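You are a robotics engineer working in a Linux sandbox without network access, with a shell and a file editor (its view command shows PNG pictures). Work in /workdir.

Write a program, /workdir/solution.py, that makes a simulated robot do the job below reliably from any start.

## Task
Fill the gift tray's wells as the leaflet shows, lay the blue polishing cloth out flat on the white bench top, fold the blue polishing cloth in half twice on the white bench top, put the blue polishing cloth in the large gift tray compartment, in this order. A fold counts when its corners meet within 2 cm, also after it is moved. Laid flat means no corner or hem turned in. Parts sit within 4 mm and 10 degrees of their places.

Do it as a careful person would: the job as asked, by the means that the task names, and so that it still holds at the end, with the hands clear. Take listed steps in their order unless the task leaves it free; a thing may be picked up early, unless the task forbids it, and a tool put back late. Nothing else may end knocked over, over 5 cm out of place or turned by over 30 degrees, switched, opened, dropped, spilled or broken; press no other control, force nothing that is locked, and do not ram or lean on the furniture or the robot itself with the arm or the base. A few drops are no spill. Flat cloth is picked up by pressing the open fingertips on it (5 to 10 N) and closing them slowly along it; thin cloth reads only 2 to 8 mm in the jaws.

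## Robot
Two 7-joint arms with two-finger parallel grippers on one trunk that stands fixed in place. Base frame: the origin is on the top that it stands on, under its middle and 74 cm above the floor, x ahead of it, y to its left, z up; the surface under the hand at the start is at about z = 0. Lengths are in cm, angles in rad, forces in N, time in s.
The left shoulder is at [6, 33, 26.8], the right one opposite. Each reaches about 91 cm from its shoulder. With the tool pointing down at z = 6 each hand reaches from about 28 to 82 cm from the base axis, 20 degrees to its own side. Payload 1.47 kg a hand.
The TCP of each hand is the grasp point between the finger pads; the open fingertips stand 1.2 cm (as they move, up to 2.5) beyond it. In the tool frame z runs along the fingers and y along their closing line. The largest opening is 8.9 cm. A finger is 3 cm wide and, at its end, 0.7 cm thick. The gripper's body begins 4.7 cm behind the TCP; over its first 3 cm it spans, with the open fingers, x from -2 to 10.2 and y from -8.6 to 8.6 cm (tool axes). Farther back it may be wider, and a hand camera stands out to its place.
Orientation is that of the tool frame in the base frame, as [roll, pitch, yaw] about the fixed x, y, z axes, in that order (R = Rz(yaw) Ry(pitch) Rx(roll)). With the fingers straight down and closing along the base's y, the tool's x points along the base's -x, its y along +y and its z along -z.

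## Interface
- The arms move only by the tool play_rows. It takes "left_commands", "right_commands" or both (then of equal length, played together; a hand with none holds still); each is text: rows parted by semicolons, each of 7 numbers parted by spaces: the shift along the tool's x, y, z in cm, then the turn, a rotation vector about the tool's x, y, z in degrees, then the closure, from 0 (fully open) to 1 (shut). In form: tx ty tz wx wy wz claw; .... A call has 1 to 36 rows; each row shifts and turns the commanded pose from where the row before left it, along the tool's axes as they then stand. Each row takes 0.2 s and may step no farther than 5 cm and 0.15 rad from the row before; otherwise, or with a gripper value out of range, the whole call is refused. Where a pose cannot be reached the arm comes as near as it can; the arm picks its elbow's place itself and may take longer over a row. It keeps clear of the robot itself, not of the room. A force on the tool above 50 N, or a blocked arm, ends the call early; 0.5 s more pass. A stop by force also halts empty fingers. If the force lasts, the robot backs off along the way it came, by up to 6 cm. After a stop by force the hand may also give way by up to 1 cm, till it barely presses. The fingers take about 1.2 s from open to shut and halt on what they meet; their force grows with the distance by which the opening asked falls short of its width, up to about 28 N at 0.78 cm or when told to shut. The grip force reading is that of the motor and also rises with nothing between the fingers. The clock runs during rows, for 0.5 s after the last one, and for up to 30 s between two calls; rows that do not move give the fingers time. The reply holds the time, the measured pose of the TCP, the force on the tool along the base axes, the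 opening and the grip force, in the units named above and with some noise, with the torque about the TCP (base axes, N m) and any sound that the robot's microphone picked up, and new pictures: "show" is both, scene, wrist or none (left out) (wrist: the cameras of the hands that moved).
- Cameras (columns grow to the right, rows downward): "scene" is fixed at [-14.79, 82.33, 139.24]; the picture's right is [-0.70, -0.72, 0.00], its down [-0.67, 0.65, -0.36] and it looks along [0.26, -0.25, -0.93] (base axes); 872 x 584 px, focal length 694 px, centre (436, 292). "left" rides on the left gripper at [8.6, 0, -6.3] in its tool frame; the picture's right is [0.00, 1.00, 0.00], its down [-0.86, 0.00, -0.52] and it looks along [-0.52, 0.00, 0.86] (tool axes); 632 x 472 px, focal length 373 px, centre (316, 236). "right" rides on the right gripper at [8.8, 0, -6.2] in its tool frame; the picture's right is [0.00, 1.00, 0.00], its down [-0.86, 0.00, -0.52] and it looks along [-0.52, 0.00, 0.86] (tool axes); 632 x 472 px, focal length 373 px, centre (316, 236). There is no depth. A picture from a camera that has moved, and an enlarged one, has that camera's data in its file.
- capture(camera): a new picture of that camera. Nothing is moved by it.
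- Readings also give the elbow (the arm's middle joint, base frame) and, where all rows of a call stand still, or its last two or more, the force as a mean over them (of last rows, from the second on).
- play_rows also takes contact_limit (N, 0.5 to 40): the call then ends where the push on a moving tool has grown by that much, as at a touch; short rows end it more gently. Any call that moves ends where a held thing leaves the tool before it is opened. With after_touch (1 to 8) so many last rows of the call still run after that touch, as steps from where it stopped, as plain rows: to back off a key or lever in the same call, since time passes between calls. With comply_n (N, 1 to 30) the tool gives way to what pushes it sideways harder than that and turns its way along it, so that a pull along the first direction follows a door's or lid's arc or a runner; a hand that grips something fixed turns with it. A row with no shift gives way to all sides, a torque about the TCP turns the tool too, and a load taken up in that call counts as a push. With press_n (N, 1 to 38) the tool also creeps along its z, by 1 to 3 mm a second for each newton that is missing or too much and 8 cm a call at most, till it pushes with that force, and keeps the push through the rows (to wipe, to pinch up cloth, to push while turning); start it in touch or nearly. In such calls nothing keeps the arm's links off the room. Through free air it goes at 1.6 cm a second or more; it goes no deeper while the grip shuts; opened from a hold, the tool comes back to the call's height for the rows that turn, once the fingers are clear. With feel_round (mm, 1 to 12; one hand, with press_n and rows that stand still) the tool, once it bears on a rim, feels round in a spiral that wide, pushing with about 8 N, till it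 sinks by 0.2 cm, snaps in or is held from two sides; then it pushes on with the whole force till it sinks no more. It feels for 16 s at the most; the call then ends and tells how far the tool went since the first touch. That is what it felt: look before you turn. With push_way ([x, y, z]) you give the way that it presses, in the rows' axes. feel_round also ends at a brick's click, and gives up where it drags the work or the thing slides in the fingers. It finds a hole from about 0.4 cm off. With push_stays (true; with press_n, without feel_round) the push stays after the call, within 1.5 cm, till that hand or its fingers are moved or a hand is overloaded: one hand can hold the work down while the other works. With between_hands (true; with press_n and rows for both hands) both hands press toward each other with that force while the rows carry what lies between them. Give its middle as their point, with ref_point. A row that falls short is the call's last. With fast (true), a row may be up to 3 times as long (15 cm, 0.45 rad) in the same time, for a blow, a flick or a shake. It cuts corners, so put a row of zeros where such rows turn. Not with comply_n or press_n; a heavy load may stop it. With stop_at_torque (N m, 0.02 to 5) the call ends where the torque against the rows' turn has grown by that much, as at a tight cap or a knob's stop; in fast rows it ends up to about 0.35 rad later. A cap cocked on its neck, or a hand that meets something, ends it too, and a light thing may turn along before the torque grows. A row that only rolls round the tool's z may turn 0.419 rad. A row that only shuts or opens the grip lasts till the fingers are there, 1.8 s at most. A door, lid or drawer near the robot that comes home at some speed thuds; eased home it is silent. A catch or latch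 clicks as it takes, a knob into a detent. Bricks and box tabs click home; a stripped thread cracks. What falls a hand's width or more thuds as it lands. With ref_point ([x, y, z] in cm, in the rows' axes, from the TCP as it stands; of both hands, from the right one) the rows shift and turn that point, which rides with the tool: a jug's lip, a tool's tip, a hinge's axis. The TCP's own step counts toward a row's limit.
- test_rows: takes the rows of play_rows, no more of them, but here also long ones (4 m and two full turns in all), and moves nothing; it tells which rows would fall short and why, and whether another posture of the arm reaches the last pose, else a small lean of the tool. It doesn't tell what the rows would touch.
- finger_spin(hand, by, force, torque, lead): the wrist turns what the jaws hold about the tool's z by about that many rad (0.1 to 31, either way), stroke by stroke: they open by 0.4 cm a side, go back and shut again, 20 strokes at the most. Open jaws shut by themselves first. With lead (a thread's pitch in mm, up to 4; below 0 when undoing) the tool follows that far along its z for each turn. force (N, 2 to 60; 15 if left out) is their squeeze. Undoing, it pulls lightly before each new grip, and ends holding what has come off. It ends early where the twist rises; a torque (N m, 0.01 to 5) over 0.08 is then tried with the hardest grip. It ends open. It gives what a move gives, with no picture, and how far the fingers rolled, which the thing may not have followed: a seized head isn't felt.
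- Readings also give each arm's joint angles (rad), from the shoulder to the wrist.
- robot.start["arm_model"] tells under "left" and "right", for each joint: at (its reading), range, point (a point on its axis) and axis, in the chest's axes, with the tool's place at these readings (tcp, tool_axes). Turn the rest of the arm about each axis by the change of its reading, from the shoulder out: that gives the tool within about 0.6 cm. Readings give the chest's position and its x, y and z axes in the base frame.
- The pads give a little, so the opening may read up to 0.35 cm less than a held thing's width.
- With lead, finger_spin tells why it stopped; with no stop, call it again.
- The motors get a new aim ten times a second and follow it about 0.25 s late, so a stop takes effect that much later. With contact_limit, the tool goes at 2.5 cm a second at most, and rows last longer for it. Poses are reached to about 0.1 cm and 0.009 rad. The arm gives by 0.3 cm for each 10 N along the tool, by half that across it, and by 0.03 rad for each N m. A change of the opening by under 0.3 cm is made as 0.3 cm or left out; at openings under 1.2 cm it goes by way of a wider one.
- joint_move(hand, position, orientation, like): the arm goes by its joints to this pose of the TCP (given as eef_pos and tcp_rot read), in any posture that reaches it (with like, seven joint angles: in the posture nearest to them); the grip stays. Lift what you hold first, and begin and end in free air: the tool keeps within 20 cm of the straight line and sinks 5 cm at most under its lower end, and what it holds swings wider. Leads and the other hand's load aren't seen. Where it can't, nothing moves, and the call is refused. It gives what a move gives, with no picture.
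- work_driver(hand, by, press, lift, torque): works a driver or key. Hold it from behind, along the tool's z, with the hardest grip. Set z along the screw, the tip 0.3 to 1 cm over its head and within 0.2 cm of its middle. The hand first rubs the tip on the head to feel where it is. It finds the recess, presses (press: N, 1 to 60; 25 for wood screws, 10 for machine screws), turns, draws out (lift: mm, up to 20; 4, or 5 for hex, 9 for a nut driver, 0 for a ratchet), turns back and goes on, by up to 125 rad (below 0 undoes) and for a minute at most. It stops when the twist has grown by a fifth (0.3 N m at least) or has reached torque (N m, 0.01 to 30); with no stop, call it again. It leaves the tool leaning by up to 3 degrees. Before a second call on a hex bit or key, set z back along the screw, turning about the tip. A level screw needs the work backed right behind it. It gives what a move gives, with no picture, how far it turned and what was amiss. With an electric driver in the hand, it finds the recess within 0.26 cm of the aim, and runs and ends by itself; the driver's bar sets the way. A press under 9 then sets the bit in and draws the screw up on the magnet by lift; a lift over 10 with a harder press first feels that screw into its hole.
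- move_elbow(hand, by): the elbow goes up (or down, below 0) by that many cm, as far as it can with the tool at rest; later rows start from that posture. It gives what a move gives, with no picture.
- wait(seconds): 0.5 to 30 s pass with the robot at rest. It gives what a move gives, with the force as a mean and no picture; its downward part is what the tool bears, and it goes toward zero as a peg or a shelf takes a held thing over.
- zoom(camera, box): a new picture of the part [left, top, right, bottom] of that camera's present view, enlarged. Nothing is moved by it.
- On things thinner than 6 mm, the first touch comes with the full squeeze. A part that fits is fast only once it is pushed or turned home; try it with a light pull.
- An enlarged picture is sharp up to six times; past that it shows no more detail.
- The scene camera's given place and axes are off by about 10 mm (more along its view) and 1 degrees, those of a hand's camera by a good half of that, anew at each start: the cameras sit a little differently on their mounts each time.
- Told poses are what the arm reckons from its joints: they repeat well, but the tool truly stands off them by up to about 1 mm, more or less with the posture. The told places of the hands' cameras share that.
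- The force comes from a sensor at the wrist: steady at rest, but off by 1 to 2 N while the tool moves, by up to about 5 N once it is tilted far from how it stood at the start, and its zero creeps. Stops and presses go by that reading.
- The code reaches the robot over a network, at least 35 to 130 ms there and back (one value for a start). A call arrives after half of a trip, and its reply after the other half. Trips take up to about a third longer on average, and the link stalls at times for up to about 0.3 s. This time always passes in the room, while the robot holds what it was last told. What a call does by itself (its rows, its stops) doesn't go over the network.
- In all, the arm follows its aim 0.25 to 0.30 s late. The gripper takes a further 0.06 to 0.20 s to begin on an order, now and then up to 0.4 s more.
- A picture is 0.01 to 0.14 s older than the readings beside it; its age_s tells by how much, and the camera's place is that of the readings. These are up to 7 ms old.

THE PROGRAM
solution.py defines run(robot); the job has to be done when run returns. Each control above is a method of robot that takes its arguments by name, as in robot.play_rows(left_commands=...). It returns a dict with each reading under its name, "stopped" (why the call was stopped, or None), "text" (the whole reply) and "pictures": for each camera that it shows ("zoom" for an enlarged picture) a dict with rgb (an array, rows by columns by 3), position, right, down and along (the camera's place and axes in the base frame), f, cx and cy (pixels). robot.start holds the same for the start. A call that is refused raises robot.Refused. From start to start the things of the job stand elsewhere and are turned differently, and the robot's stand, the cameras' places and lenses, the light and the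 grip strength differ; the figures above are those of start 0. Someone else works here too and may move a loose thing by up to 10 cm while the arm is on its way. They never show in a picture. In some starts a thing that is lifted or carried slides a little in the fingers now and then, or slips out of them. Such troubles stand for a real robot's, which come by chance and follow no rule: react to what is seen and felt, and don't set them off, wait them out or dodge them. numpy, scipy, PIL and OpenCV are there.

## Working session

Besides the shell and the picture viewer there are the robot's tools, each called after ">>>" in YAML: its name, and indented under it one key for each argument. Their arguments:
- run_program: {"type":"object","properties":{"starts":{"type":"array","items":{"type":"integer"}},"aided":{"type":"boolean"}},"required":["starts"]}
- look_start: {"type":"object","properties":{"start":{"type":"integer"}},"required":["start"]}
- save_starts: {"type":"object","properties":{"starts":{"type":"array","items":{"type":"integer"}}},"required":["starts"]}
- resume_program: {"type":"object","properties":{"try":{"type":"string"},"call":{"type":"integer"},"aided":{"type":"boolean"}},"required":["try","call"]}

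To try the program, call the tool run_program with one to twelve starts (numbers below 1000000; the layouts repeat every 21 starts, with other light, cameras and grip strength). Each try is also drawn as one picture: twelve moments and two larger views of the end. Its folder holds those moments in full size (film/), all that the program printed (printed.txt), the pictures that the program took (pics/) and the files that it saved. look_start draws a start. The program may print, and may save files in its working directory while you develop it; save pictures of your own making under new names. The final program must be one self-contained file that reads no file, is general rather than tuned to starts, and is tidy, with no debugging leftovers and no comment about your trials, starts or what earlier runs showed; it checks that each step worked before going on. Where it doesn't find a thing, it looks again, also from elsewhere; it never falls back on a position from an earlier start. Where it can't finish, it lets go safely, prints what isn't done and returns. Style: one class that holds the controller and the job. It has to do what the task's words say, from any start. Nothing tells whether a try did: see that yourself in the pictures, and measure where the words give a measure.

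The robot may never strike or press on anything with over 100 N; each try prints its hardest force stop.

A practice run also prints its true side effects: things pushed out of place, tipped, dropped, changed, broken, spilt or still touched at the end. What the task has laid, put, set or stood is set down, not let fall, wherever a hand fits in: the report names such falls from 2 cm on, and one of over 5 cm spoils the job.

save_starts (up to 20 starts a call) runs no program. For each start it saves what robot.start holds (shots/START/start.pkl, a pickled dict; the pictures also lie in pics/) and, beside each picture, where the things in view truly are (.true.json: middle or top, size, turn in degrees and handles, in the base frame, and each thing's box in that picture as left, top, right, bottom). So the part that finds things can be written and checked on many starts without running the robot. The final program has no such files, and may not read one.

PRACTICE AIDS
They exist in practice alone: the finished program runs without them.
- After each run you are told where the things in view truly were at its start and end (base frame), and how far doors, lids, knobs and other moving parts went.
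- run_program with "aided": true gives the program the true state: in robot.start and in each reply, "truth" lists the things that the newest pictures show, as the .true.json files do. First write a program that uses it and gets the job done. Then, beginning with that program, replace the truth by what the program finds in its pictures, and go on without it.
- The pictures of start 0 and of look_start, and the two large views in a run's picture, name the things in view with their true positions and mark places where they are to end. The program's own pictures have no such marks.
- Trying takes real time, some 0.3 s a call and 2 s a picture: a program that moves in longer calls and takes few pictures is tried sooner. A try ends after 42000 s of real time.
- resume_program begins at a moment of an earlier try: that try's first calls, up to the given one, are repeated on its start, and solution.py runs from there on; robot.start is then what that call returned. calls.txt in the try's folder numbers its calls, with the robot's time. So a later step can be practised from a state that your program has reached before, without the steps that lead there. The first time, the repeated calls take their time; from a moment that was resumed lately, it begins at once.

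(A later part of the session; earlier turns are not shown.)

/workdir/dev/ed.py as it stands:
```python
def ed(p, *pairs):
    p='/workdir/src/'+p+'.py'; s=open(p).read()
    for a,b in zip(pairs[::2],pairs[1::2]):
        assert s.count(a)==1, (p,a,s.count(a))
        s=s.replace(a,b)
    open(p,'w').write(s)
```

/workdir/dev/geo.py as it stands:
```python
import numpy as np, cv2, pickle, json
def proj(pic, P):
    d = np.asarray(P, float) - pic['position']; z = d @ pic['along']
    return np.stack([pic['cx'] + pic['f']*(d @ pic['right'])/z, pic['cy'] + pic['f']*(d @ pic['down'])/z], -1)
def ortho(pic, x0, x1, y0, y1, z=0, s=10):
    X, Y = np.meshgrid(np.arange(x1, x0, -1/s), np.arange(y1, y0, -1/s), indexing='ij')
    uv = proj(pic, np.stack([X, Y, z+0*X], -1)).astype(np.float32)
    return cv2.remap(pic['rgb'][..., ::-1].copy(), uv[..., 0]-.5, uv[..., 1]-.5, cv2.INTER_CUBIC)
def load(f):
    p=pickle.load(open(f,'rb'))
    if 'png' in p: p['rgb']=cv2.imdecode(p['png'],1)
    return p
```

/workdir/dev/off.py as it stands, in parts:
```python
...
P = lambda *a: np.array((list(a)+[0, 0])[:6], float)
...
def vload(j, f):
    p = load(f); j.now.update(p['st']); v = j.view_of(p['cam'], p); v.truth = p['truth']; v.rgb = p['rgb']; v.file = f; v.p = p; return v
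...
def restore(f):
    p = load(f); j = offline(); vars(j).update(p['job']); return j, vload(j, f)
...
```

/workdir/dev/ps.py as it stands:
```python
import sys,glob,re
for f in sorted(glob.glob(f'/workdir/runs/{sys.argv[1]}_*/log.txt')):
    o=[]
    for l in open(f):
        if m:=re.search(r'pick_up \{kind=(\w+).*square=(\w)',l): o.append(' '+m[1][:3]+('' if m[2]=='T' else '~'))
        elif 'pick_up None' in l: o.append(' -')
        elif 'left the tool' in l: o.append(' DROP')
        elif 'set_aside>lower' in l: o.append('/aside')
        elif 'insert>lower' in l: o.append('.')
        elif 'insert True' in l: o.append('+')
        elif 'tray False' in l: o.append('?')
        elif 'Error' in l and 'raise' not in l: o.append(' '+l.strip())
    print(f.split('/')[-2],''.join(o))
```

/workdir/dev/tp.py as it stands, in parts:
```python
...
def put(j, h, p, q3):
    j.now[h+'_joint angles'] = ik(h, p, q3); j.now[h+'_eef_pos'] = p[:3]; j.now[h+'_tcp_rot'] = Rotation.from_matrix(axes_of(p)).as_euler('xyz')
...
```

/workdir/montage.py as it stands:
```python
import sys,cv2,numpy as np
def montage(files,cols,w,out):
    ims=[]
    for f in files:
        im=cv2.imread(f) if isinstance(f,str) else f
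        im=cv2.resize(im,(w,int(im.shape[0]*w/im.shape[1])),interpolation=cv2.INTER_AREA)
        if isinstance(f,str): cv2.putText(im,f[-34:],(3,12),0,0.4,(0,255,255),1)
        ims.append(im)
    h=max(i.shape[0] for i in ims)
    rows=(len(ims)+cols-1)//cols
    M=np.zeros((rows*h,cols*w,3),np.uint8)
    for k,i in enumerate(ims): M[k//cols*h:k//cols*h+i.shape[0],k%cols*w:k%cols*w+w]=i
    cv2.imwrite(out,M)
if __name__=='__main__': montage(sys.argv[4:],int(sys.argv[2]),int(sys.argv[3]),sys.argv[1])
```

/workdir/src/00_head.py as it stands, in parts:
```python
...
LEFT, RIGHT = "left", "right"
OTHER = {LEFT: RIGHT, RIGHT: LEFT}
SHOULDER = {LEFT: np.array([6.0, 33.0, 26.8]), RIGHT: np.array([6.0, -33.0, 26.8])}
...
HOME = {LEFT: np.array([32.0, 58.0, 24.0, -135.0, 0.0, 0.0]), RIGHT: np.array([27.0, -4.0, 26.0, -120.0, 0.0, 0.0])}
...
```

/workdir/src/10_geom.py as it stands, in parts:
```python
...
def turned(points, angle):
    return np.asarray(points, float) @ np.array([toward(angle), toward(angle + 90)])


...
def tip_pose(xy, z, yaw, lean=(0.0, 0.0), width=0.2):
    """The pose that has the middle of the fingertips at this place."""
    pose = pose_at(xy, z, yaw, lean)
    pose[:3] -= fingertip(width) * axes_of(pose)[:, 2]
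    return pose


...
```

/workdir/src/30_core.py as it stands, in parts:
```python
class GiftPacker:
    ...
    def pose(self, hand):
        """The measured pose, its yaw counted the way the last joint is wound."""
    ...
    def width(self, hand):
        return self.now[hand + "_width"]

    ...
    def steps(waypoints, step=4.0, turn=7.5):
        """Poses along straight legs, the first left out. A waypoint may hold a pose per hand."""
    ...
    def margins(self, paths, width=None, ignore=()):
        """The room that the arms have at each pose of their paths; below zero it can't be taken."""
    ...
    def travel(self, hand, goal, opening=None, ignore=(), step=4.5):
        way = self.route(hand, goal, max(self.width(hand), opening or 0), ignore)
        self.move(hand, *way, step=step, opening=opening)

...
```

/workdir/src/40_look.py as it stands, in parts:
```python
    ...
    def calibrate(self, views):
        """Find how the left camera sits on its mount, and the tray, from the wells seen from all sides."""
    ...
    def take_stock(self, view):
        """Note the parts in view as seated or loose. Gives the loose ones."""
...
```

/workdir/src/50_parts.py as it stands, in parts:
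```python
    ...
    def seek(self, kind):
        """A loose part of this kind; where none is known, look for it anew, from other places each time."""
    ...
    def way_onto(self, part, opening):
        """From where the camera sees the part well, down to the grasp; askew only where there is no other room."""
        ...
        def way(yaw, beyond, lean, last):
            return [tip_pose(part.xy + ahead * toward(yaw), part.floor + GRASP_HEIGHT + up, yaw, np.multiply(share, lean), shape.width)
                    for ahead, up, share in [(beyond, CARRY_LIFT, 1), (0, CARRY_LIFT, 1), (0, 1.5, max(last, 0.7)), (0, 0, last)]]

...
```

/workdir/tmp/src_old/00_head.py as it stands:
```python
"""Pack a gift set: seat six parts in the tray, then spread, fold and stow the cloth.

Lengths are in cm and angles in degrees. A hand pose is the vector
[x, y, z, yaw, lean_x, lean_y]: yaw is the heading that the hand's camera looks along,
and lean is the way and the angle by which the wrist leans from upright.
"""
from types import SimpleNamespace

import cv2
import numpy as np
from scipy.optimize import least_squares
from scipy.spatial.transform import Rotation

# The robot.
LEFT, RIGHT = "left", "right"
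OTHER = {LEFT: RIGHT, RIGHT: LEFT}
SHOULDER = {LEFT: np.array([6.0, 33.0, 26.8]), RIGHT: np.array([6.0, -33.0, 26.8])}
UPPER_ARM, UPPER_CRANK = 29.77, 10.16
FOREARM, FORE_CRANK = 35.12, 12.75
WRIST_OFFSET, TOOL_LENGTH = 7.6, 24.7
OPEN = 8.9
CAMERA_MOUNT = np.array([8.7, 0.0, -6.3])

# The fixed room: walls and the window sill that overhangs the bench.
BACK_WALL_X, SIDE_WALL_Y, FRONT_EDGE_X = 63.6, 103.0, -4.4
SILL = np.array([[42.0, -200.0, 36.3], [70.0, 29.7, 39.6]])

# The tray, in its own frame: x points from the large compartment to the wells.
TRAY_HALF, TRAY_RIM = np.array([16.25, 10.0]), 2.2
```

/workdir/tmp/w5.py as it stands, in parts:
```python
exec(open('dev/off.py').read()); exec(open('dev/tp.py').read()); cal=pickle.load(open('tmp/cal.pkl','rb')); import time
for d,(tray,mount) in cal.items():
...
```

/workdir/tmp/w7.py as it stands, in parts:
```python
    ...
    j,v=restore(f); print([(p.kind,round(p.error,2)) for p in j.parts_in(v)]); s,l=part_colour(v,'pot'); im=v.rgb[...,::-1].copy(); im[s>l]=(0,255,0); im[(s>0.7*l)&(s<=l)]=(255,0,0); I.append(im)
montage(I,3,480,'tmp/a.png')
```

>>> run_program:
  starts: [0,8,9,10,1,2,4,6]
  aided: true

```text
start 0: the program ran to its end; ended at 235 s after 160 calls; force stops 0; side effects: none; picture: runs/051_start0/film.png
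truly, at the start (base frame, cm): gift tray middle [23.1, 80.3, 1.1], turned -88.0 degrees; napkin ring middle [45.9, 43.6, 1.4], turned -110.0 degrees; thimble middle [36.8, 26.2, 1.4], turned -66.0 degrees; napkin ring middle [30.1, 62.7, 1.4], turned -126.0 degrees; pill pot middle [29.4, 32.3, 1.6], turned -116.0 degrees; polish phial middle [34.5, 46.4, 2.6], turned -54.0 degrees; brooch mount middle [10.3, 95.4, 1.3], turned -62.0 degrees; blue polishing cloth middle [19.5, 44.7, 1.6], its own corners [[13.7, 49.4, 0.1], [9.6, 43.4, 1.0], [29.2, 41.0, 0.1], [22.7, 53.4, 0.1]], 26% lying open; white bench top top [29.6, 19.2, 0.0], turned -90.0 degrees; large gift tray compartment top [16.8, 80.1, 0.4], turned -88.0 degrees; yellow t-shirt middle [19.9, -7.1, 3.2], its own corners (two of the hem, then the upper outer ends) [[12.0, -7.5, 0.1], [19.2, -6.7, 0.1], [24.8, -16.9, 0.1], [14.4, 0.6, 0.1]], the middle of its top edge [28.3, -9.3, 0.5], 20% lying open
truly, at the end (base frame, cm): gift tray middle [23.1, 80.3, 1.1], turned -88.0 degrees; napkin ring middle [29.9, 74.1, 1.9], turned -109.0 degrees; thimble middle [29.7, 80.5, 1.9], turned -66.0 degrees; napkin ring middle [29.4, 86.9, 1.9], turned -141.0 degrees; pill pot middle [35.5, 87.2, 2.1], turned -116.0 degrees; polish phial middle [35.8, 80.8, 3.1], turned -54.0 degrees; brooch mount middle [36.0, 74.4, 1.8], turned -88.0 degrees; blue polishing cloth middle [19.5, 44.7, 1.6], its own corners [[13.7, 49.4, 0.1], [9.6, 43.4, 1.0], [29.2, 41.0, 0.1], [22.7, 53.4, 0.1]], 26% lying open; large gift tray compartment top [16.8, 80.1, 0.4], turned -88.0 degrees; yellow t-shirt middle [19.9, -7.1, 3.2], its own corners (two of the hem, then the upper outer ends) [[12.0, -7.5, 0.1], [19.2, -6.7, 0.1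], [24.8, -16.9, 0.1], [14.4, 0.6, 0.1]], the middle of its top edge [28.3, -9.3, 0.5], 20% lying open; leaflet middle [52.0, 72.0, 13.3], turned -88.0 degrees

start 8: the program ran to its end; ended at 246 s after 164 calls; force stops 0; side effects: none; picture: runs/051_start8/film.png
truly, at the start (base frame, cm): gift tray middle [14.2, 80.4, 1.1], turned -94.0 degrees; napkin ring middle [25.6, 55.0, 1.4], turned -91.0 degrees; thimble middle [38.7, 29.5, 1.4], turned -56.0 degrees; napkin ring middle [37.0, 64.5, 1.4], turned -52.0 degrees; pill pot middle [31.5, 32.2, 1.6], turned -99.0 degrees; polish phial middle [35.2, 48.3, 2.6], turned -126.0 degrees; brooch mount middle [14.2, 96.0, 1.3], turned -99.0 degrees; blue polishing cloth middle [19.5, 44.7, 1.6], its own corners [[13.7, 49.4, 0.1], [9.6, 43.4, 1.0], [29.2, 41.0, 0.1], [22.7, 53.4, 0.1]], 26% lying open; white bench top top [29.6, 19.2, 0.0], turned -90.0 degrees; large gift tray compartment top [8.0, 80.9, 0.4], turned -94.0 degrees; yellow t-shirt middle [19.9, -7.1, 3.2], its own corners (two of the hem, then the upper outer ends) [[12.0, -7.5, 0.1], [19.2, -6.7, 0.1], [24.8, -16.9, 0.1], [14.4, 0.6, 0.1]], the middle of its top edge [28.3, -9.3, 0.5], 20% lying open
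truly, at the end (base frame, cm): gift tray middle [14.2, 80.4, 1.1], turned -94.0 degrees; napkin ring middle [21.4, 86.3, 1.9], turned -121.0 degrees; thimble middle [20.8, 79.9, 1.9], turned -70.0 degrees; napkin ring middle [20.4, 73.5, 1.9], turned -67.0 degrees; pill pot middle [27.4, 85.7, 2.1], turned 127.0 degrees; polish phial middle [27.0, 79.5, 3.1], turned -127.0 degrees; brooch mount middle [26.4, 72.9, 1.8], turned -94.0 degrees; blue polishing cloth middle [19.5, 44.7, 1.6], its own corners [[13.7, 49.4, 0.1], [9.6, 43.4, 1.0], [29.2, 41.0, 0.1], [22.7, 53.4, 0.1]], 26% lying open; large gift tray compartment top [8.0, 80.9, 0.4], turned -94.0 degrees; yellow t-shirt middle [19.9, -7.1, 3.2], its own corners (two of the hem, then the upper outer ends) [[12.0, -7.5, 0.1], [19.2, -6.7, 0.1], [24.8, -16.9, 0.1], [14.4, 0.6, 0.1]], the middle of its top edge [28.3, -9.3, 0.5], 20% lying open; leaflet middle [51.9, 72.7, 13.3], turned -87.0 degrees

start 9: the program ran to its end; ended at 305 s after 199 calls; force stops 0; side effects: none; picture: runs/051_start9/film.png
truly, at the start (base frame, cm): gift tray middle [15.0, 74.0, 1.1], turned -75.0 degrees; napkin ring middle [31.2, 50.0, 1.4], turned -95.0 degrees; thimble middle [34.2, 33.5, 1.4], turned -115.0 degrees; napkin ring middle [37.9, 64.7, 1.4], turned -90.0 degrees; pill pot middle [38.3, 43.2, 1.6], turned -102.0 degrees; polish phial middle [49.6, 45.0, 2.6], turned -76.0 degrees; brooch mount middle [24.7, 98.0, 1.3], turned -74.0 degrees; blue polishing cloth middle [19.5, 44.7, 1.6], its own corners [[13.7, 49.4, 0.1], [9.6, 43.4, 1.0], [29.2, 41.0, 0.1], [22.7, 53.4, 0.1]], 26% lying open; white bench top top [29.6, 19.2, 0.0], turned -90.0 degrees; large gift tray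 compartment top [9.0, 72.4, 0.4], turned -75.0 degrees; yellow t-shirt middle [19.9, -7.1, 3.2], its own corners (two of the hem, then the upper outer ends) [[12.0, -7.5, 0.1], [19.2, -6.7, 0.1], [24.8, -16.9, 0.1], [14.4, 0.6, 0.1]], the middle of its top edge [28.3, -9.3, 0.5], 20% lying open
truly, at the end (base frame, cm): gift tray middle [15.0, 73.9, 1.1], turned -75.0 degrees; napkin ring middle [19.8, 81.8, 1.9], turned -95.0 degrees; thimble middle [21.4, 75.6, 1.9], turned -114.0 degrees; napkin ring middle [23.1, 69.5, 1.9], turned -100.0 degrees; pill pot middle [25.6, 83.4, 2.1], turned -176.0 degrees; polish phial middle [27.3, 77.2, 3.1], turned -61.0 degrees; brooch mount middle [29.0, 71.0, 1.8], turned -75.0 degrees; blue polishing cloth middle [19.5, 44.7, 1.6], its own corners [[13.7, 49.4, 0.1], [9.6, 43.4, 1.0], [29.2, 41.0, 0.1], [22.7, 53.4, 0.1]], 26% lying open; large gift tray compartment top [9.0, 72.3, 0.4], turned -75.0 degrees; yellow t-shirt middle [19.9, -7.1, 3.2], its own corners (two of the hem, then the upper outer ends) [[12.0, -7.5, 0.1], [19.2, -6.7, 0.1], [24.8, -16.9, 0.1], [14.4, 0.6, 0.1]], the middle of its top edge [28.3, -9.3, 0.5], 20% lying open; leaflet middle [52.5, 71.5, 13.3], turned -87.0 degrees

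start 10: the program ran to its end; ended at 268 s after 189 calls; force stops 0; side effects: none; picture: runs/051_start10/film.png
truly, at the start (base frame, cm): gift tray middle [24.9, 80.3, 1.1], turned -89.0 degrees; napkin ring middle [33.2, 41.3, 1.4], turned -97.0 degrees; thimble middle [40.9, 29.3, 1.4], turned -88.0 degrees; napkin ring middle [31.5, 56.0, 1.4], turned -83.0 degrees; pill pot middle [44.9, 37.1, 1.6], turned -89.0 degrees; polish phial middle [38.7, 61.1, 2.6], turned -83.0 degrees; brooch mount middle [12.9, 96.8, 1.3], turned -71.0 degrees; blue polishing cloth middle [19.5, 44.7, 1.6], its own corners [[13.6, 49.4, 0.1], [9.6, 43.4, 1.0], [29.2, 41.0, 0.1], [22.7, 53.4, 0.1]], 26% lying open; white bench top top [29.6, 19.2, 0.0], turned -90.0 degrees; large gift tray compartment top [18.6, 80.2, 0.4], turned -89.0 degrees; yellow t-shirt middle [19.9, -7.1, 3.2], its own corners (two of the hem, then the upper outer ends) [[12.0, -7.5, 0.1], [19.2, -6.7, 0.1], [24.8, -16.9, 0.1], [14.4, 0.6, 0.1]], the middle of its top edge [28.3, -9.3, 0.5], 20% lying open
truly, at the end (base frame, cm): gift tray middle [24.8, 80.3, 1.1], turned -89.0 degrees; napkin ring middle [31.2, 86.7, 1.9], turned -97.0 degrees; thimble middle [31.4, 80.4, 1.9], turned -118.0 degrees; napkin ring middle [31.5, 73.9, 1.9], turned -98.0 degrees; brooch mount middle [37.6, 74.1, 1.8], turned -90.0 degrees; blue polishing cloth middle [19.5, 44.7, 1.6], its own corners [[13.6, 49.4, 0.1], [9.6, 43.4, 1.0], [29.2, 41.0, 0.1], [22.7, 53.4, 0.1]], 26% lying open; white bench top top [29.6, 19.2, 0.0], turned -90.0 degrees; large gift tray compartment top [18.5, 80.2, 0.4], turned -89.0 degrees; yellow t-shirt middle [19.9, -7.1, 3.2], its own corners (two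 of the hem, then the upper outer ends) [[12.0, -7.5, 0.1], [19.2, -6.7, 0.1], [24.8, -16.9, 0.1], [14.4, 0.6, 0.1]], the middle of its top edge [28.3, -9.3, 0.5], 20% lying open; leaflet middle [53.1, 67.6, 13.3], turned -89.0 degrees

start 1: the program ran to its end; ended at 278 s after 190 calls; force stops 0; side effects: none; picture: runs/051_start1/film.png
truly, at the start (base frame, cm): gift tray middle [14.2, 76.0, 1.1], turned -89.0 degrees; napkin ring middle [31.1, 48.4, 1.4], turned -72.0 degrees; thimble middle [28.2, 27.5, 1.4], turned -91.0 degrees; napkin ring middle [27.9, 58.0, 1.4], turned -84.0 degrees; pill pot middle [35.2, 41.5, 1.6], turned -100.0 degrees; polish phial middle [37.7, 49.7, 2.6], turned -80.0 degrees; brooch mount middle [17.9, 93.6, 1.3], turned -98.0 degrees; blue polishing cloth middle [19.5, 44.7, 1.6], its own corners [[13.6, 49.4, 0.1], [9.6, 43.4, 1.0], [29.2, 41.0, 0.1], [22.7, 53.4, 0.1]], 26% lying open; white bench top top [29.6, 19.2, 0.0], turned -90.0 degrees; large gift tray compartment top [8.0, 75.9, 0.4], turned -89.0 degrees; yellow t-shirt middle [19.9, -7.1, 3.2], its own corners (two of the hem, then the upper outer ends) [[12.0, -7.5, 0.1], [19.2, -6.7, 0.1], [24.8, -16.9, 0.1], [14.4, 0.6, 0.1]], the middle of its top edge [28.3, -9.3, 0.5], 20% lying open
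truly, at the end (base frame, cm): gift tray middle [14.3, 76.0, 1.1], turned -89.0 degrees; napkin ring middle [20.8, 82.6, 1.9], turned -74.0 degrees; thimble middle [20.9, 76.2, 1.9], turned -42.0 degrees; napkin ring middle [20.9, 69.8, 1.9], turned -99.0 degrees; brooch mount middle [27.1, 69.9, 1.8], turned -89.0 degrees; blue polishing cloth middle [19.5, 44.7, 1.6], its own corners [[13.6, 49.4, 0.1], [9.6, 43.4, 1.0], [29.2, 41.0, 0.1], [22.7, 53.4, 0.1]], 26% lying open; white bench top top [29.6, 19.2, 0.0], turned -90.0 degrees; large gift tray compartment top [8.0, 75.9, 0.4], turned -89.0 degrees; yellow t-shirt middle [19.9, -7.1, 3.2], its own corners (two of the hem, then the upper outer ends) [[12.0, -7.5, 0.1], [19.2, -6.7, 0.1], [24.8, -16.9, 0.1], [14.4, 0.6, 0.1]], the middle of its top edge [28.3, -9.3, 0.5], 20% lying open; leaflet middle [52.2, 75.8, 13.3], turned -93.0 degrees

start 2: the program ran to its end; ended at 226 s after 160 calls; force stops 0; side effects: none; picture: runs/051_start2/film.png
truly, at the start (base frame, cm): gift tray middle [16.7, 78.7, 1.1], turned -90.0 degrees; napkin ring middle [36.5, 51.2, 1.4], turned -115.0 degrees; thimble middle [41.9, 33.0, 1.4], turned -81.0 degrees; napkin ring middle [31.8, 61.0, 1.4], turned -109.0 degrees; pill pot middle [33.7, 41.7, 1.6], turned -77.0 degrees; polish phial middle [24.8, 63.9, 2.6], turned -66.0 degrees; brooch mount middle [17.0, 93.6, 1.3], turned -89.0 degrees; blue polishing cloth middle [19.5, 44.7, 1.6], its own corners [[13.6, 49.4, 0.1], [9.6, 43.4, 1.0], [29.2, 41.0, 0.1], [22.7, 53.4, 0.1]], 26% lying open; white bench top top [29.6, 19.2, 0.0], turned -90.0 degrees; large gift tray compartment top [10.5, 78.7, 0.4], turned -90.0 degrees; yellow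 t-shirt middle [19.9, -7.1, 3.2], its own corners (two of the hem, then the upper outer ends) [[12.0, -7.5, 0.1], [19.2, -6.7, 0.1], [24.8, -16.9, 0.1], [14.4, 0.6, 0.1]], the middle of its top edge [28.3, -9.3, 0.5], 20% lying open
truly, at the end (base frame, cm): gift tray middle [16.7, 78.7, 1.1], turned -90.0 degrees; napkin ring middle [23.3, 72.2, 1.9], turned -145.0 degrees; thimble middle [23.3, 78.7, 1.9], turned -96.0 degrees; napkin ring middle [23.3, 85.1, 1.9], turned -123.0 degrees; pill pot middle [29.4, 85.2, 2.1], turned -123.0 degrees; polish phial middle [29.4, 78.6, 3.1], turned -66.0 degrees; brooch mount middle [29.4, 72.3, 1.8], turned -90.0 degrees; blue polishing cloth middle [19.5, 44.7, 1.6], its own corners [[13.6, 49.4, 0.1], [9.6, 43.4, 1.0], [29.2, 41.0, 0.1], [22.7, 53.4, 0.1]], 26% lying open; white bench top top [29.6, 19.2, 0.0], turned -90.0 degrees; large gift tray compartment top [10.5, 78.7, 0.4], turned -90.0 degrees; yellow t-shirt middle [19.9, -7.1, 3.2], its own corners (two of the hem, then the upper outer ends) [[12.0, -7.5, 0.1], [19.2, -6.7, 0.1], [24.8, -16.9, 0.1], [14.4, 0.6, 0.1]], the middle of its top edge [28.3, -9.3, 0.5], 20% lying open; leaflet middle [51.7, 72.5, 13.3], turned -93.0 degrees

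start 4: the program ran to its end; ended at 41 s after 27 calls; force stops 0; side effects: none; picture: runs/051_start4/film.png
truly, at the start (base frame, cm): gift tray middle [17.0, 79.8, 1.1], turned -86.0 degrees; napkin ring middle [31.5, 54.1, 1.4], turned -62.0 degrees; thimble middle [26.7, 22.9, 1.4], turned -83.0 degrees; napkin ring middle [27.5, 64.3, 1.4], turned -63.0 degrees; pill pot middle [44.6, 34.2, 1.6], turned -109.0 degrees; polish phial middle [37.8, 55.9, 2.6], turned -105.0 degrees; brooch mount middle [9.8, 95.5, 1.3], turned -82.0 degrees; blue polishing cloth middle [19.5, 44.7, 1.6], its own corners [[13.7, 49.4, 0.1], [9.6, 43.4, 1.0], [29.2, 41.0, 0.1], [22.7, 53.4, 0.1]], 26% lying open; white bench top top [29.6, 19.2, 0.0], turned -90.0 degrees; large gift tray compartment top [10.7, 79.3, 0.4], turned -86.0 degrees; yellow t-shirt middle [19.9, -7.1, 3.2], its own corners (two of the hem, then the upper outer ends) [[12.0, -7.5, 0.1], [19.2, -6.7, 0.1], [24.8, -16.9, 0.1], [14.4, 0.6, 0.1]], the middle of its top edge [28.3, -9.3, 0.5], 20% lying open
truly, at the end (base frame, cm): gift tray middle [17.0, 79.8, 1.1], turned -86.0 degrees; napkin ring middle [31.5, 54.1, 1.4], turned -62.0 degrees; thimble middle [26.7, 22.9, 1.4], turned -83.0 degrees; napkin ring middle [27.5, 64.3, 1.4], turned -63.0 degrees; pill pot middle [44.6, 34.2, 1.6], turned -109.0 degrees; polish phial middle [37.8, 55.9, 2.6], turned -105.0 degrees; brooch mount middle [9.8, 95.5, 1.3], turned -82.0 degrees; blue polishing cloth middle [19.5, 44.7, 1.6], its own corners [[13.7, 49.4, 0.1], [9.6, 43.4, 1.0], [29.2, 41.0, 0.1], [22.7, 53.4, 0.1]], 26% lying open; white bench top top [29.6, 19.2, 0.0], turned -90.0 degrees; large gift tray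 compartment top [10.7, 79.3, 0.4], turned -86.0 degrees; yellow t-shirt middle [19.9, -7.1, 3.2], its own corners (two of the hem, then the upper outer ends) [[12.0, -7.5, 0.1], [19.2, -6.7, 0.1], [24.8, -16.9, 0.1], [14.4, 0.6, 0.1]], the middle of its top edge [28.3, -9.3, 0.5], 20% lying open; leaflet middle [52.6, 62.2, 13.3], turned -88.0 degrees
FAIL RuntimeError('no clear way for the left hand')

start 6: the program ran to its end; ended at 231 s after 165 calls; force stops 0; side effects: none; picture: runs/051_start6/film.png
truly, at the start (base frame, cm): gift tray middle [14.4, 67.2, 1.1], turned -78.0 degrees; napkin ring middle [37.0, 52.8, 1.4], turned -93.0 degrees; thimble middle [31.0, 26.9, 1.4], turned -69.0 degrees; napkin ring middle [36.8, 63.3, 1.4], turned -87.0 degrees; pill pot middle [43.8, 41.3, 1.6], turned -58.0 degrees; polish phial middle [31.4, 50.9, 2.6], turned -102.0 degrees; brooch mount middle [2.7, 91.4, 1.3], turned -71.0 degrees; blue polishing cloth middle [19.5, 44.7, 1.6], its own corners [[13.6, 49.4, 0.1], [9.6, 43.4, 1.0], [29.2, 41.0, 0.1], [22.7, 53.4, 0.1]], 26% lying open; white bench top top [29.6, 19.2, 0.0], turned -90.0 degrees; large gift tray compartment top [8.3, 65.9, 0.4], turned -78.0 degrees; yellow t-shirt middle [19.9, -7.1, 3.2], its own corners (two of the hem, then the upper outer ends) [[12.0, -7.5, 0.1], [19.2, -6.7, 0.1], [24.8, -16.9, 0.1], [14.4, 0.6, 0.1]], the middle of its top edge [28.3, -9.3, 0.5], 20% lying open; leaflet middle [51.3, 68.9, 13.3], turned -90.0 degrees
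truly, at the end (base frame, cm): gift tray middle [14.4, 67.2, 1.1], turned -78.0 degrees; napkin ring middle [19.6, 74.8, 1.9], turned -93.0 degrees; thimble middle [20.9, 68.6, 1.9], turned -70.0 degrees; napkin ring middle [22.2, 62.3, 1.9], turned -87.0 degrees; pill pot middle [25.5, 76.1, 2.1], turned -118.0 degrees; polish phial middle [27.0, 69.9, 3.1], turned -101.0 degrees; brooch mount middle [28.2, 63.6, 1.8], turned -78.0 degrees; blue polishing cloth middle [19.5, 44.7, 1.6], its own corners [[13.6, 49.4, 0.1], [9.6, 43.4, 1.0], [29.2, 41.0, 0.1], [22.7, 53.4, 0.1]], 26% lying open; white bench top top [29.6, 19.2, 0.0], turned -90.0 degrees; large gift tray compartment top [8.3, 65.9, 0.4], turned -78.0 degrees; yellow t-shirt middle [19.9, -7.1, 3.2], its own corners (two of the hem, then the upper outer ends) [[12.0, -7.5, 0.1], [19.2, -6.7, 0.1], [24.8, -16.9, 0.1], [14.4, 0.6, 0.1]], the middle of its top edge [28.3, -9.3, 0.5], 20% lying open; leaflet middle [51.3, 68.9, 13.3], turned -90.0 degrees
```

```bash
cd /workdir && python3 dev/ps.py 051
```

```text
051_start0  bro.+ phi.+ pot.+ thi.+ rin.+ rin.+
051_start1  bro...+ phi.+ pot/aside pot.+ thi..+ rin.+ rin.+
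051_start10  bro.+ phi.+ pot....+ thi/aside thi.+ rin.+ rin.+
051_start2  bro.+ phi.+ pot.+ thi.+ rin.+ rin.+
051_start4  RuntimeError: no clear way for the left hand
051_start6  bro.+ phi.+ pot.+ - thi..+ rin.+ rin.+
051_start8  - bro.+ phi.+ pot.+ thi..+ rin.+ rin.+
051_start9  bro.+ - - phi...+ pot.+ thi.+ rin.+ rin DROP rin.+
```

```bash
cd /workdir && grep -B6 -A1 "left the tool" runs/051_start9/log.txt | cut -c1-150; cat > tmp/x.py <<'E'
exec(open('dev/off.py').read())
j,v=restore('runs/051_start4/c027.pkl'); print(j.pose(LEFT), j.now['left_joint angles'], j.leaflet)
print(j.margins({LEFT:j.steps([j.pose(LEFT),HOME[LEFT]],3)}))
E
python3 tmp/x.py
```

```text
#168 [273s t=267] fill_wells>g>pick_up>grip l [  37.84   64.68    3.61 -120.18   -0.1    -0.21] z=3.61 F=[-0.2  0.   0.2] M=[-3. -2. -1.] w=3.92 g=20.
#170 cap left fill_wells>g>pick_up>look
   = held_place -0.04 
#171 [277s t=270] fill_wells>g>pick_up l [  37.74   64.72    8.24 -120.13   -0.08   -0.09] z=8.24 F=[ 0.   0.1 -0.2] M=[-3.  0. -1.] w=3.8 g=0.3 q3,7=
   = pick_up {kind=ring drop=3.61 ahead=0.00 turn=None seen=-0.04 square=True} 
#172 [278s t=271] fill_wells>deliver>carry l [  37.16   64.78    8.28 -120.76   -0.2    -0.15] z=8.28 F=[ 0.  -0.1 -0.2] M=[-1. -1. -1.] w=3.08 g=0.0 
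    !! stopped in row 1 (left hand): the held thing left the tool; the commanded pose is now the measured one
#173 [279s t=272] fill_wells>deliver>let_go>grip l [  37.17   64.79    8.27 -120.7    -0.2    -0.15] z=8.27 F=[-0.1  0.  -0.3] M=[-1. -2. -1.] w=4.48 Traceback (most recent call last):
  File "/workdir/tmp/x.py", line 2, in <module>
    j,v=restore('runs/051_start4/c027.pkl'); print(j.pose(LEFT), j.now['left_joint angles'], j.leaflet)
        ~~~~~~~^^^^^^^^^^^^^^^^^^^^^^^^^^^^
  File "<string>", line 15, in restore
  File "/workdir/dev/geo.py", line 10, in load
    p=pickle.load(open(f,'rb'))
                  ~~~~^^^^^^^^
FileNotFoundError: [Errno 2] No such file or directory: 'runs/051_start4/c027.pkl'
```

```bash
cd /workdir && grep -E "^#2[4-7]|line" runs/051_start4/log.txt | cut -c1-130; cat > tmp/x.py <<'E'
exec(open('dev/off.py').read())
F=sorted(glob.glob('runs/051_start4/c*.pkl')); j,v=restore(F[-1]); V=[vload(j,f) for f in F[1:]]; j.calibrate(V); [j.take_stock(v) for v in V]
print([(p.kind,p.xy) for p in j.loose], j.leaflet)
exec(open('dev/tp.py').read()); put(j,LEFT,HOME[LEFT],0)
k=j.seek('brooch'); j.loose.remove(k) if 0 else None; j.loose=[p for p in j.loose if p is not k]; way=j.way_onto(k,5.1); print(way)
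print(j.margins({LEFT:j.steps([j.pose(LEFT),way[0]],3)},8.9))
E
python3 tmp/x.py
```

```text
#25 cap left find_bearings>look_from>look
#26 [37s t=40] fill_wells>go_home>travel>move l [  31.99   57.98   24.09 -134.79    0.02    0.31] z=24.09 F=[ 0.1 -0.1 -0.1] M=[ 2
#27 [38s t=41] fill_wells>go_home l [  31.99   57.98   24.04 -134.79    0.15   -0.15] z=24.04 F=[0.3 0.1 0.1] M=[0. 3. 0.] w=8.88 
  File "solution.py", line 928, in run
  File "solution.py", line 1062, in run
  File "solution.py", line 867, in fill_wells
  File "solution.py", line 917, in g
  File "solution.py", line 773, in pick_up
  File "solution.py", line 763, in approach
  File "solution.py", line 566, in travel
  File "solution.py", line 562, in route
[('brooch', array([ 9.78, 95.5 ])), ('ring', array([27.43, 64.26])), ('phial', array([37.64, 55.77])), ('ring', array([31.37, 54.06])), ('pot', array([44.48, 34.21])), ('thimble', array([26.57, 22.94]))] [43.31 62.19  2.5 ]
[array([   7.79,   95.25,    8.27, -173.  ,    0.  ,    0.  ]), array([   9.78,   95.5 ,    8.27, -173.  ,    0.  ,    0.  ]), array([   9.78,   95.5 ,    5.17, -173.  ,    0.  ,    0.  ]), array([   9.78,   95.5 ,    3.67, -173.  ,    0.  ,    0.  ])]
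[ 9.17  9.22  9.36  9.6   9.92 10.33 10.83 11.41 11.12 10.72  9.73  8.73  6.36  3.98  1.62 -0.73]
```

```bash
cd /workdir && python3 - <<'E'
exec(open('dev/ed.py').read())
ed('30_core','max(self.width(hand), opening or 0)','self.width(hand) if opening is None else opening')
E
cat dev/geo.py; for n in 10 11 12; do echo "## e$n"; cat dev/e$n.py; done; cat > tmp/x.py <<'E'
exec(open('dev/off.py').read()); ims=[]
for f in sorted(glob.glob('runs/0[012]*/c*.pkl')):
    try: p=load(f)
    except Exception as e: continue
    if p['cam']=='left' and p['position'][2]>28 and any('polishing' in t['name'] for t in p['truth'] or []):
        im=p['rgb'][...,::-1].copy(); cv2.putText(im,f[5:8]+f[-8:-4],(5,40),0,1.3,(0,0,255),3); ims.append(im)
print(len(ims)); montage(ims[:20],4,340,'tmp/a.png')
E
python3 tmp/x.py
```

```text
import numpy as np, cv2, pickle, json
def proj(pic, P):
    d = np.asarray(P, float) - pic['position']; z = d @ pic['along']
    return np.stack([pic['cx'] + pic['f']*(d @ pic['right'])/z, pic['cy'] + pic['f']*(d @ pic['down'])/z], -1)
def ortho(pic, x0, x1, y0, y1, z=0, s=10):
    X, Y = np.meshgrid(np.arange(x1, x0, -1/s), np.arange(y1, y0, -1/s), indexing='ij')
    uv = proj(pic, np.stack([X, Y, z+0*X], -1)).astype(np.float32)
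    return cv2.remap(pic['rgb'][..., ::-1].copy(), uv[..., 0]-.5, uv[..., 1]-.5, cv2.INTER_CUBIC)
def load(f):
    p=pickle.load(open(f,'rb'))
    if 'png' in p: p['rgb']=cv2.imdecode(p['png'],1)
    return p
## e10
def run(robot):
    b = B(robot)
    b.go('right', ([30, -5, 25], 45), ([30, 18, 20], 85)); b.cap('right'); b.cloth()
    b.pinch('right', (29.8, 19.4), 83, w=3); b.cap('right'); b.cloth()
    b.both((([29, 46, 26], -100), ([25, 17, 26], 83), 3)); b.cap('left'); b.cap('right'); b.cloth()
    b.both((([29, 47.5, 26], -100), ([25, 15.5, 26], 83), 0.3), contact_limit=2.5); b.cap('scene'); b.cloth()
    d = np.linalg.norm(b.p('left')-b.p('right'))-0.5; print(d)
    u = np.array([-0.17, -0.985, 0])*d
    W = [(np.array(p), r) for p, r in [([27, 44, 26], 0), ([47, 40.5, 7], -30), ([52, 39.5, 3.6], -30)]]
    b.both(*[((p, -100), (p+u, [80, 0, -r]), 3) for p, r in W]); b.cap('right'); b.cloth()
    b.grip('left', 0.6, 1)
    b.go('left', ([50, 40, 9], -100), ([36, 38, 32], [-90, 0])); b.cap('left'); b.cloth()
## e11
def run(robot):
    b = B(robot)
    for p, o in [([30, 45, 42], [-60, -25]), ([25, 22, 42], [-45, -20]), ([40, 42, 22], [-70, -50]), ([28, 30, 22], [-40, -45]), ([45, 38, 20], [-200, 0]), ([47, 38, 18], [-270, -30]), ([30, 62, 25], [-290, -10]), ([12, 82, 20], [-265, 0])]:
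        b.go('left', (p, o)); b.st = robot.wait(seconds=0.5); print(b.st['left_joint angles']); b.cap('left')
    print(robot.test_rows(left_commands='0 0 -5 0 0 0 0;0 0 0 0 0 -120 0;-40 0 0 0 0 0 0'))
    print(robot.test_rows(left_commands='0 0 -5 0 0 0 0'))
## e12
def run(robot):
    s, j = begin(robot)
    g = P(28, -15, 26, -120)
    ok = pinch(j, RIGHT, P(29.9, 19.9, 0, -97), 4.2); s.capture(camera=RIGHT); s.cloth()
    if not ok: return
    d = length(j.pose(LEFT)[:2]-j.pose(RIGHT)[:2]); LOG(d)
    def pair(x, y, z, lean=0, d=d): return [P(x, y, z, -100), P(*([x, y]+d*toward(-100)), z, -100, *(lean*toward(170)))]
    j.move_both(pair(28, 44, 26)); s.capture(camera=LEFT); s.capture(camera=RIGHT); s.capture(camera='scene'); s.cloth()
    W = [pair(28, 44, 26), pair(47, 40.5, 7, 30), pair(52, 39.5, 3.4, 30)]
    S = j.steps([np.array(w) for w in W], 1); LOG(j.margin(LEFT, S[:, 0]), j.margin(RIGHT, S[:, 1]))
    j.move_both(*W[1:]); s.capture(camera=RIGHT); s.cloth()
    j.grip(LEFT, 3.5); j.move(LEFT, raised(j.pose(LEFT), 10)); j.travel(LEFT, P(36, 36, 32, -90, 0, -10)); s.capture(camera=LEFT); s.cloth()Traceback (most recent call last):
  File "/workdir/tmp/x.py", line 5, in <module>
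    if p['cam']=='left' and p['position'][2]>28 and any('polishing' in t['name'] for t in p['truth'] or []):
       ~^^^^^^^
KeyError: 'cam'
```

View /workdir/tmp/a.png

```text
The path /workdir/tmp/a.png does not exist. Please provide a valid path.
```

```bash
cd /workdir && cat dev/e9.py; cat > tmp/x.py <<'E'
exec(open('dev/off.py').read()); ims=[]
for f in sorted(glob.glob('runs/0[0123]*/c*.pkl'))+['runs/051_start1/c009.pkl']:
    try: p=load(f)
    except Exception as e: continue
    im=p['rgb'][...,::-1].copy(); b=(im[...,0].astype(float)>1.4*im[...,2]+5).mean()
    if 28<p['position'][2]<60 and b>0.04:
        cv2.putText(im,f[5:8]+f[-8:-4],(5,40),0,1.3,(0,0,255),3); ims.append(im)
print(len(ims)); montage(ims[:19]+ims[-1:],4,340,'tmp/a.png')
E
python3 tmp/x.py
```

```text
def run(robot):
    b = B(robot)
    b.go('left', ([33, 27, 15], -145, 2), ([30, 36, 40], -180, 2)); b.cap('left'); b.cloth()
    b.go('right', ([30, -15, 25], [80, -30]), ([30, 0, 25], [90, -55])); b.cap('right'); b.cloth()
    b.go('right', ([30, -20, 25], [80, -20]))
    b.go('left', ([32, 16, 36], -180), ([32, 16, 32], -180), ([32, 42, 6], -180, 2), ([32, 47, 3.3], -180, 1.5)); b.cap('left'); b.cloth()
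    b.grip('left', 0.6, 2)
    b.go('left', ([32, 47, 12], -180), ([33, 31, 30], [-90, 10])); b.cap('left'); b.cloth()
31
```

View /workdir/tmp/a.png

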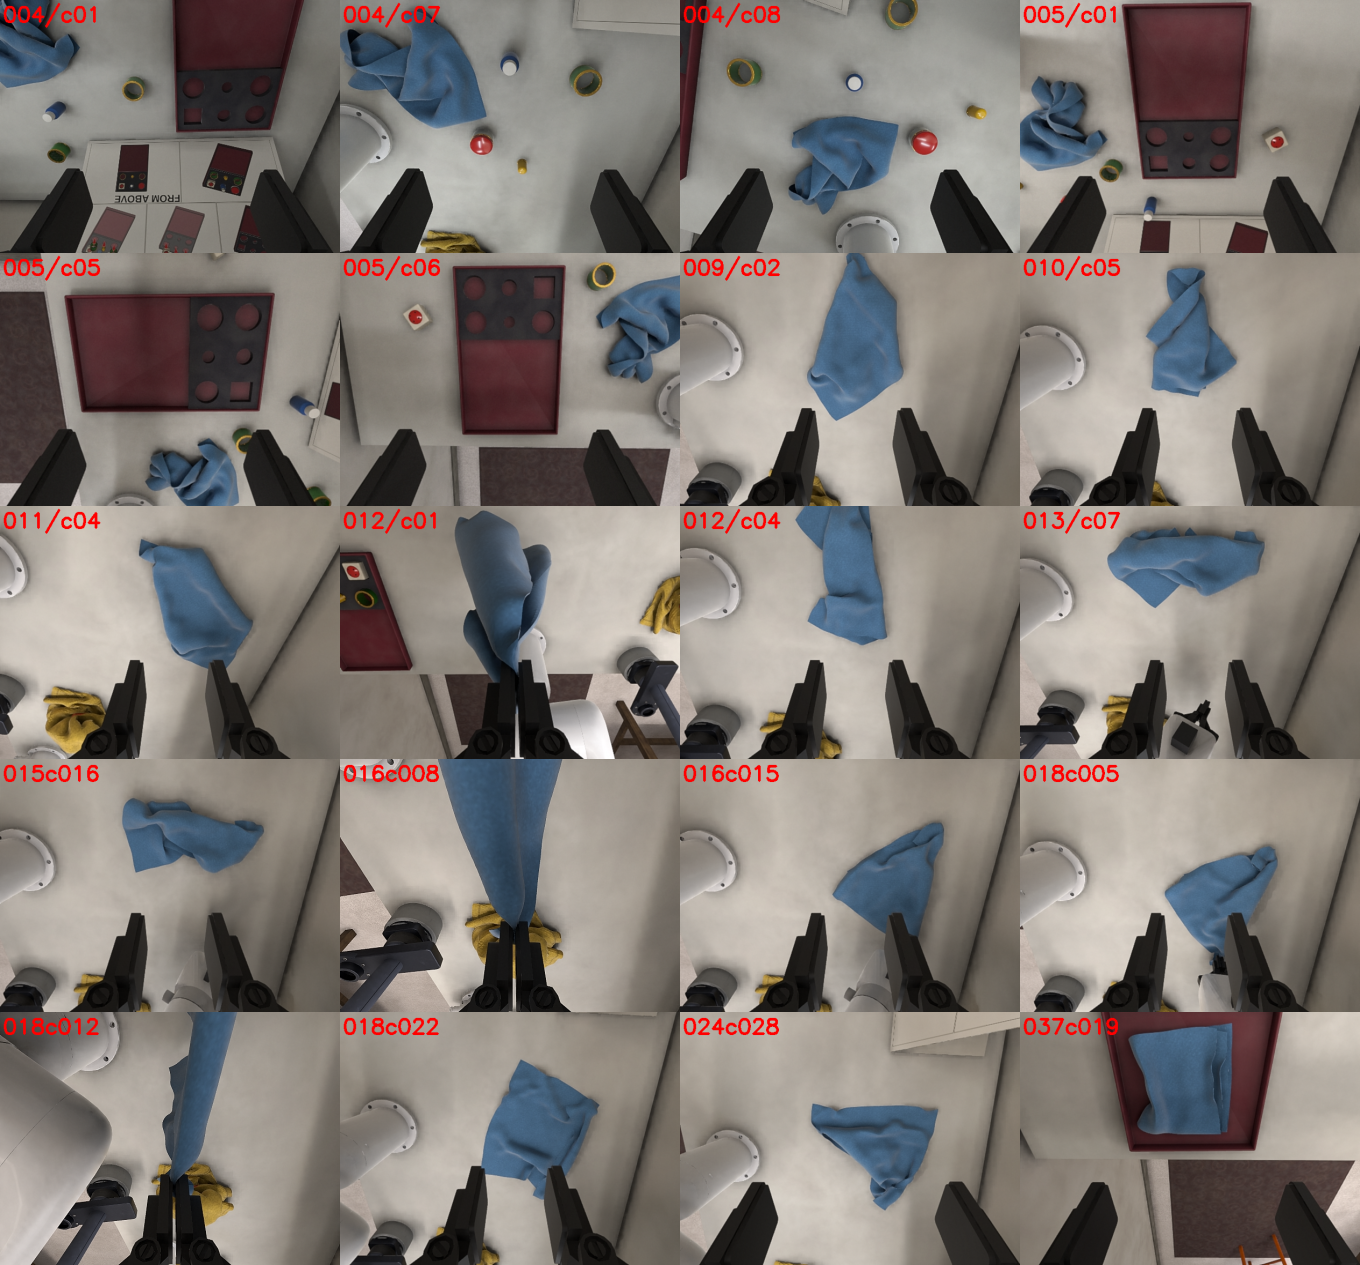

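```bash
cd /workdir && cat >> src/00_head.py <<'E'

# The cloth is worked in the lane: the strip of bench, as [x, y, heading], that both hands reach.
CLOTH_SIDE = 28.4
LANE = np.array([34.7, 25.0, -24.0])
SIDE = {LEFT: 1, RIGHT: -1}
E
cat >> src/10_geom.py <<'E'


def in_lane(along, across=0.0):
    return LANE[:2] + turned([along, across], LANE[2])
E
cat > tmp/x.py <<'E'
exec(open('dev/off.py').read()); exec(open('dev/tp.py').read())
j,v=restore(sorted(glob.glob('runs/051_start2/c*.pkl'))[-1]); j.leaflet=np.array([42,62.2,2.]); del j.clutter['cloth']; a=LANE[2]
def m(h,u,vv,z,yaw,lean,q3=0,w=0.2):
    put(j,OTHER[h],HOME[LEFT] if h==RIGHT else P(30,-30,24,-150),0); p=tip_pose(in_lane(u,vv*SIDE[h]),z,a+yaw,lean); put(j,h,p,q3); return j.margins({h:np.array([p])},w)[0]
for h in SHOULDER:
  for yaw in (-45,-90,-135):
    print(h,yaw,'upright z0', {u:round(float(m(h,u,10,0.2,yaw,(0,0),0,4.6)),1) for u in (-18,-16,-14,-12,10,12,14,16,18)})
    print('      z28',{u:round(float(m(h,u,10,28,yaw,(0,0))),1) for u in (-18,-16,-14,-12,-4,0,4)})
    for vv in (10,10+4*SIDE[h]):
      o={}
      for u in (12,15,18):
        L=[(x,y) for x in range(0,-71,-7) for y in (-10,0,10,20,30)]; L.sort(key=length)
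        o[u]=next((l for l in L if m(h,u,vv,25,yaw,l)>0.3),None)
      print('      z25 v',vv,o)
E
python3 tmp/x.py
```

```text
left -45 upright z0 {-18: -12.1, -16: -0.9, -14: -0.1, -12: 0.6, 10: 1.3, 12: 0.8, 14: -0.8, 16: -2.1, 18: -3.7}
      z28 {-18: 6.8, -16: 7.0, -14: 7.3, -12: 7.6, -4: 4.1, 0: 1.2, 4: -1.3}
      z25 v 10 {12: (0, 30), 15: (-42, 30), 18: (-49, 30)}
      z25 v 14 {12: (0, 10), 15: (0, 20), 18: (0, 30)}
left -90 upright z0 {-18: -1.2, -16: -0.9, -14: -0.1, -12: 0.6, 10: 0.9, 12: 0.8, 14: -0.8, 16: -2.1, 18: -3.7}
      z28 {-18: 6.8, -16: 7.0, -14: 7.3, -12: 7.6, -4: 3.0, 0: -0.2, 4: -1.7}
      z25 v 10 {12: (0, 30), 15: (-56, 30), 18: (-63, 30)}
      z25 v 14 {12: (0, 20), 15: (0, 20), 18: (-21, 30)}
left -135 upright z0 {-18: -1.2, -16: -0.9, -14: -0.1, -12: 0.6, 10: 1.7, 12: 0.8, 14: -0.8, 16: -2.1, 18: -3.7}
      z28 {-18: 6.8, -16: 7.0, -14: 7.3, -12: 7.6, -4: 3.2, 0: -0.4, 4: -2.4}
      z25 v 10 {12: (-49, 30), 15: (-63, 20), 18: (-63, 30)}
      z25 v 14 {12: (0, 20), 15: (-14, 20), 18: (-28, 30)}
right -45 upright z0 {-18: -4.0, -16: -2.0, -14: 0.0, -12: 2.0, 10: 1.5, 12: 0.4, 14: -0.5, 16: -1.1, 18: -2.2}
      z28 {-18: 1.3, -16: 2.4, -14: 3.4, -12: 4.5, -4: 8.7, 0: 5.2, 4: 1.7}
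      z25 v 10 {12: (-28, 0), 15: (-42, 0), 18: (-56, 0)}
      z25 v 6 {12: (-35, 0), 15: (-49, 0), 18: (-63, 0)}
right -90 upright z0 {-18: -0.0, -16: 1.6, -14: 3.2, -12: 4.3, 10: 1.5, 12: 0.4, 14: -0.5, 16: -1.1, 18: -2.2}
      z28 {-18: 1.3, -16: 2.4, -14: 3.4, -12: 4.5, -4: 8.7, 0: 5.0, 4: 1.4}
      z25 v 10 {12: (-28, 10), 15: (-42, 10), 18: (-56, 0)}
      z25 v 6 {12: (-35, 10), 15: (-49, 10), 18: (-63, 0)}
right -135 upright z0 {-18: -0.4, -16: 1.6, -14: 3.2, -12: 4.3, 10: 1.5, 12: 0.4, 14: -0.5, 16: -1.1, 18: -2.2}
      z28 {-18: 1.3, -16: 2.4, -14: 3.4, -12: 4.5, -4: 4.1, 0: 0.4, 4: -3.2}
      z25 v 10 {12: (-56, 0), 15: (-70, 0), 18: (-70, 30)}
      z25 v 6 {12: (-63, -10), 15: (-70, 30), 18: (-70, 30)}
```

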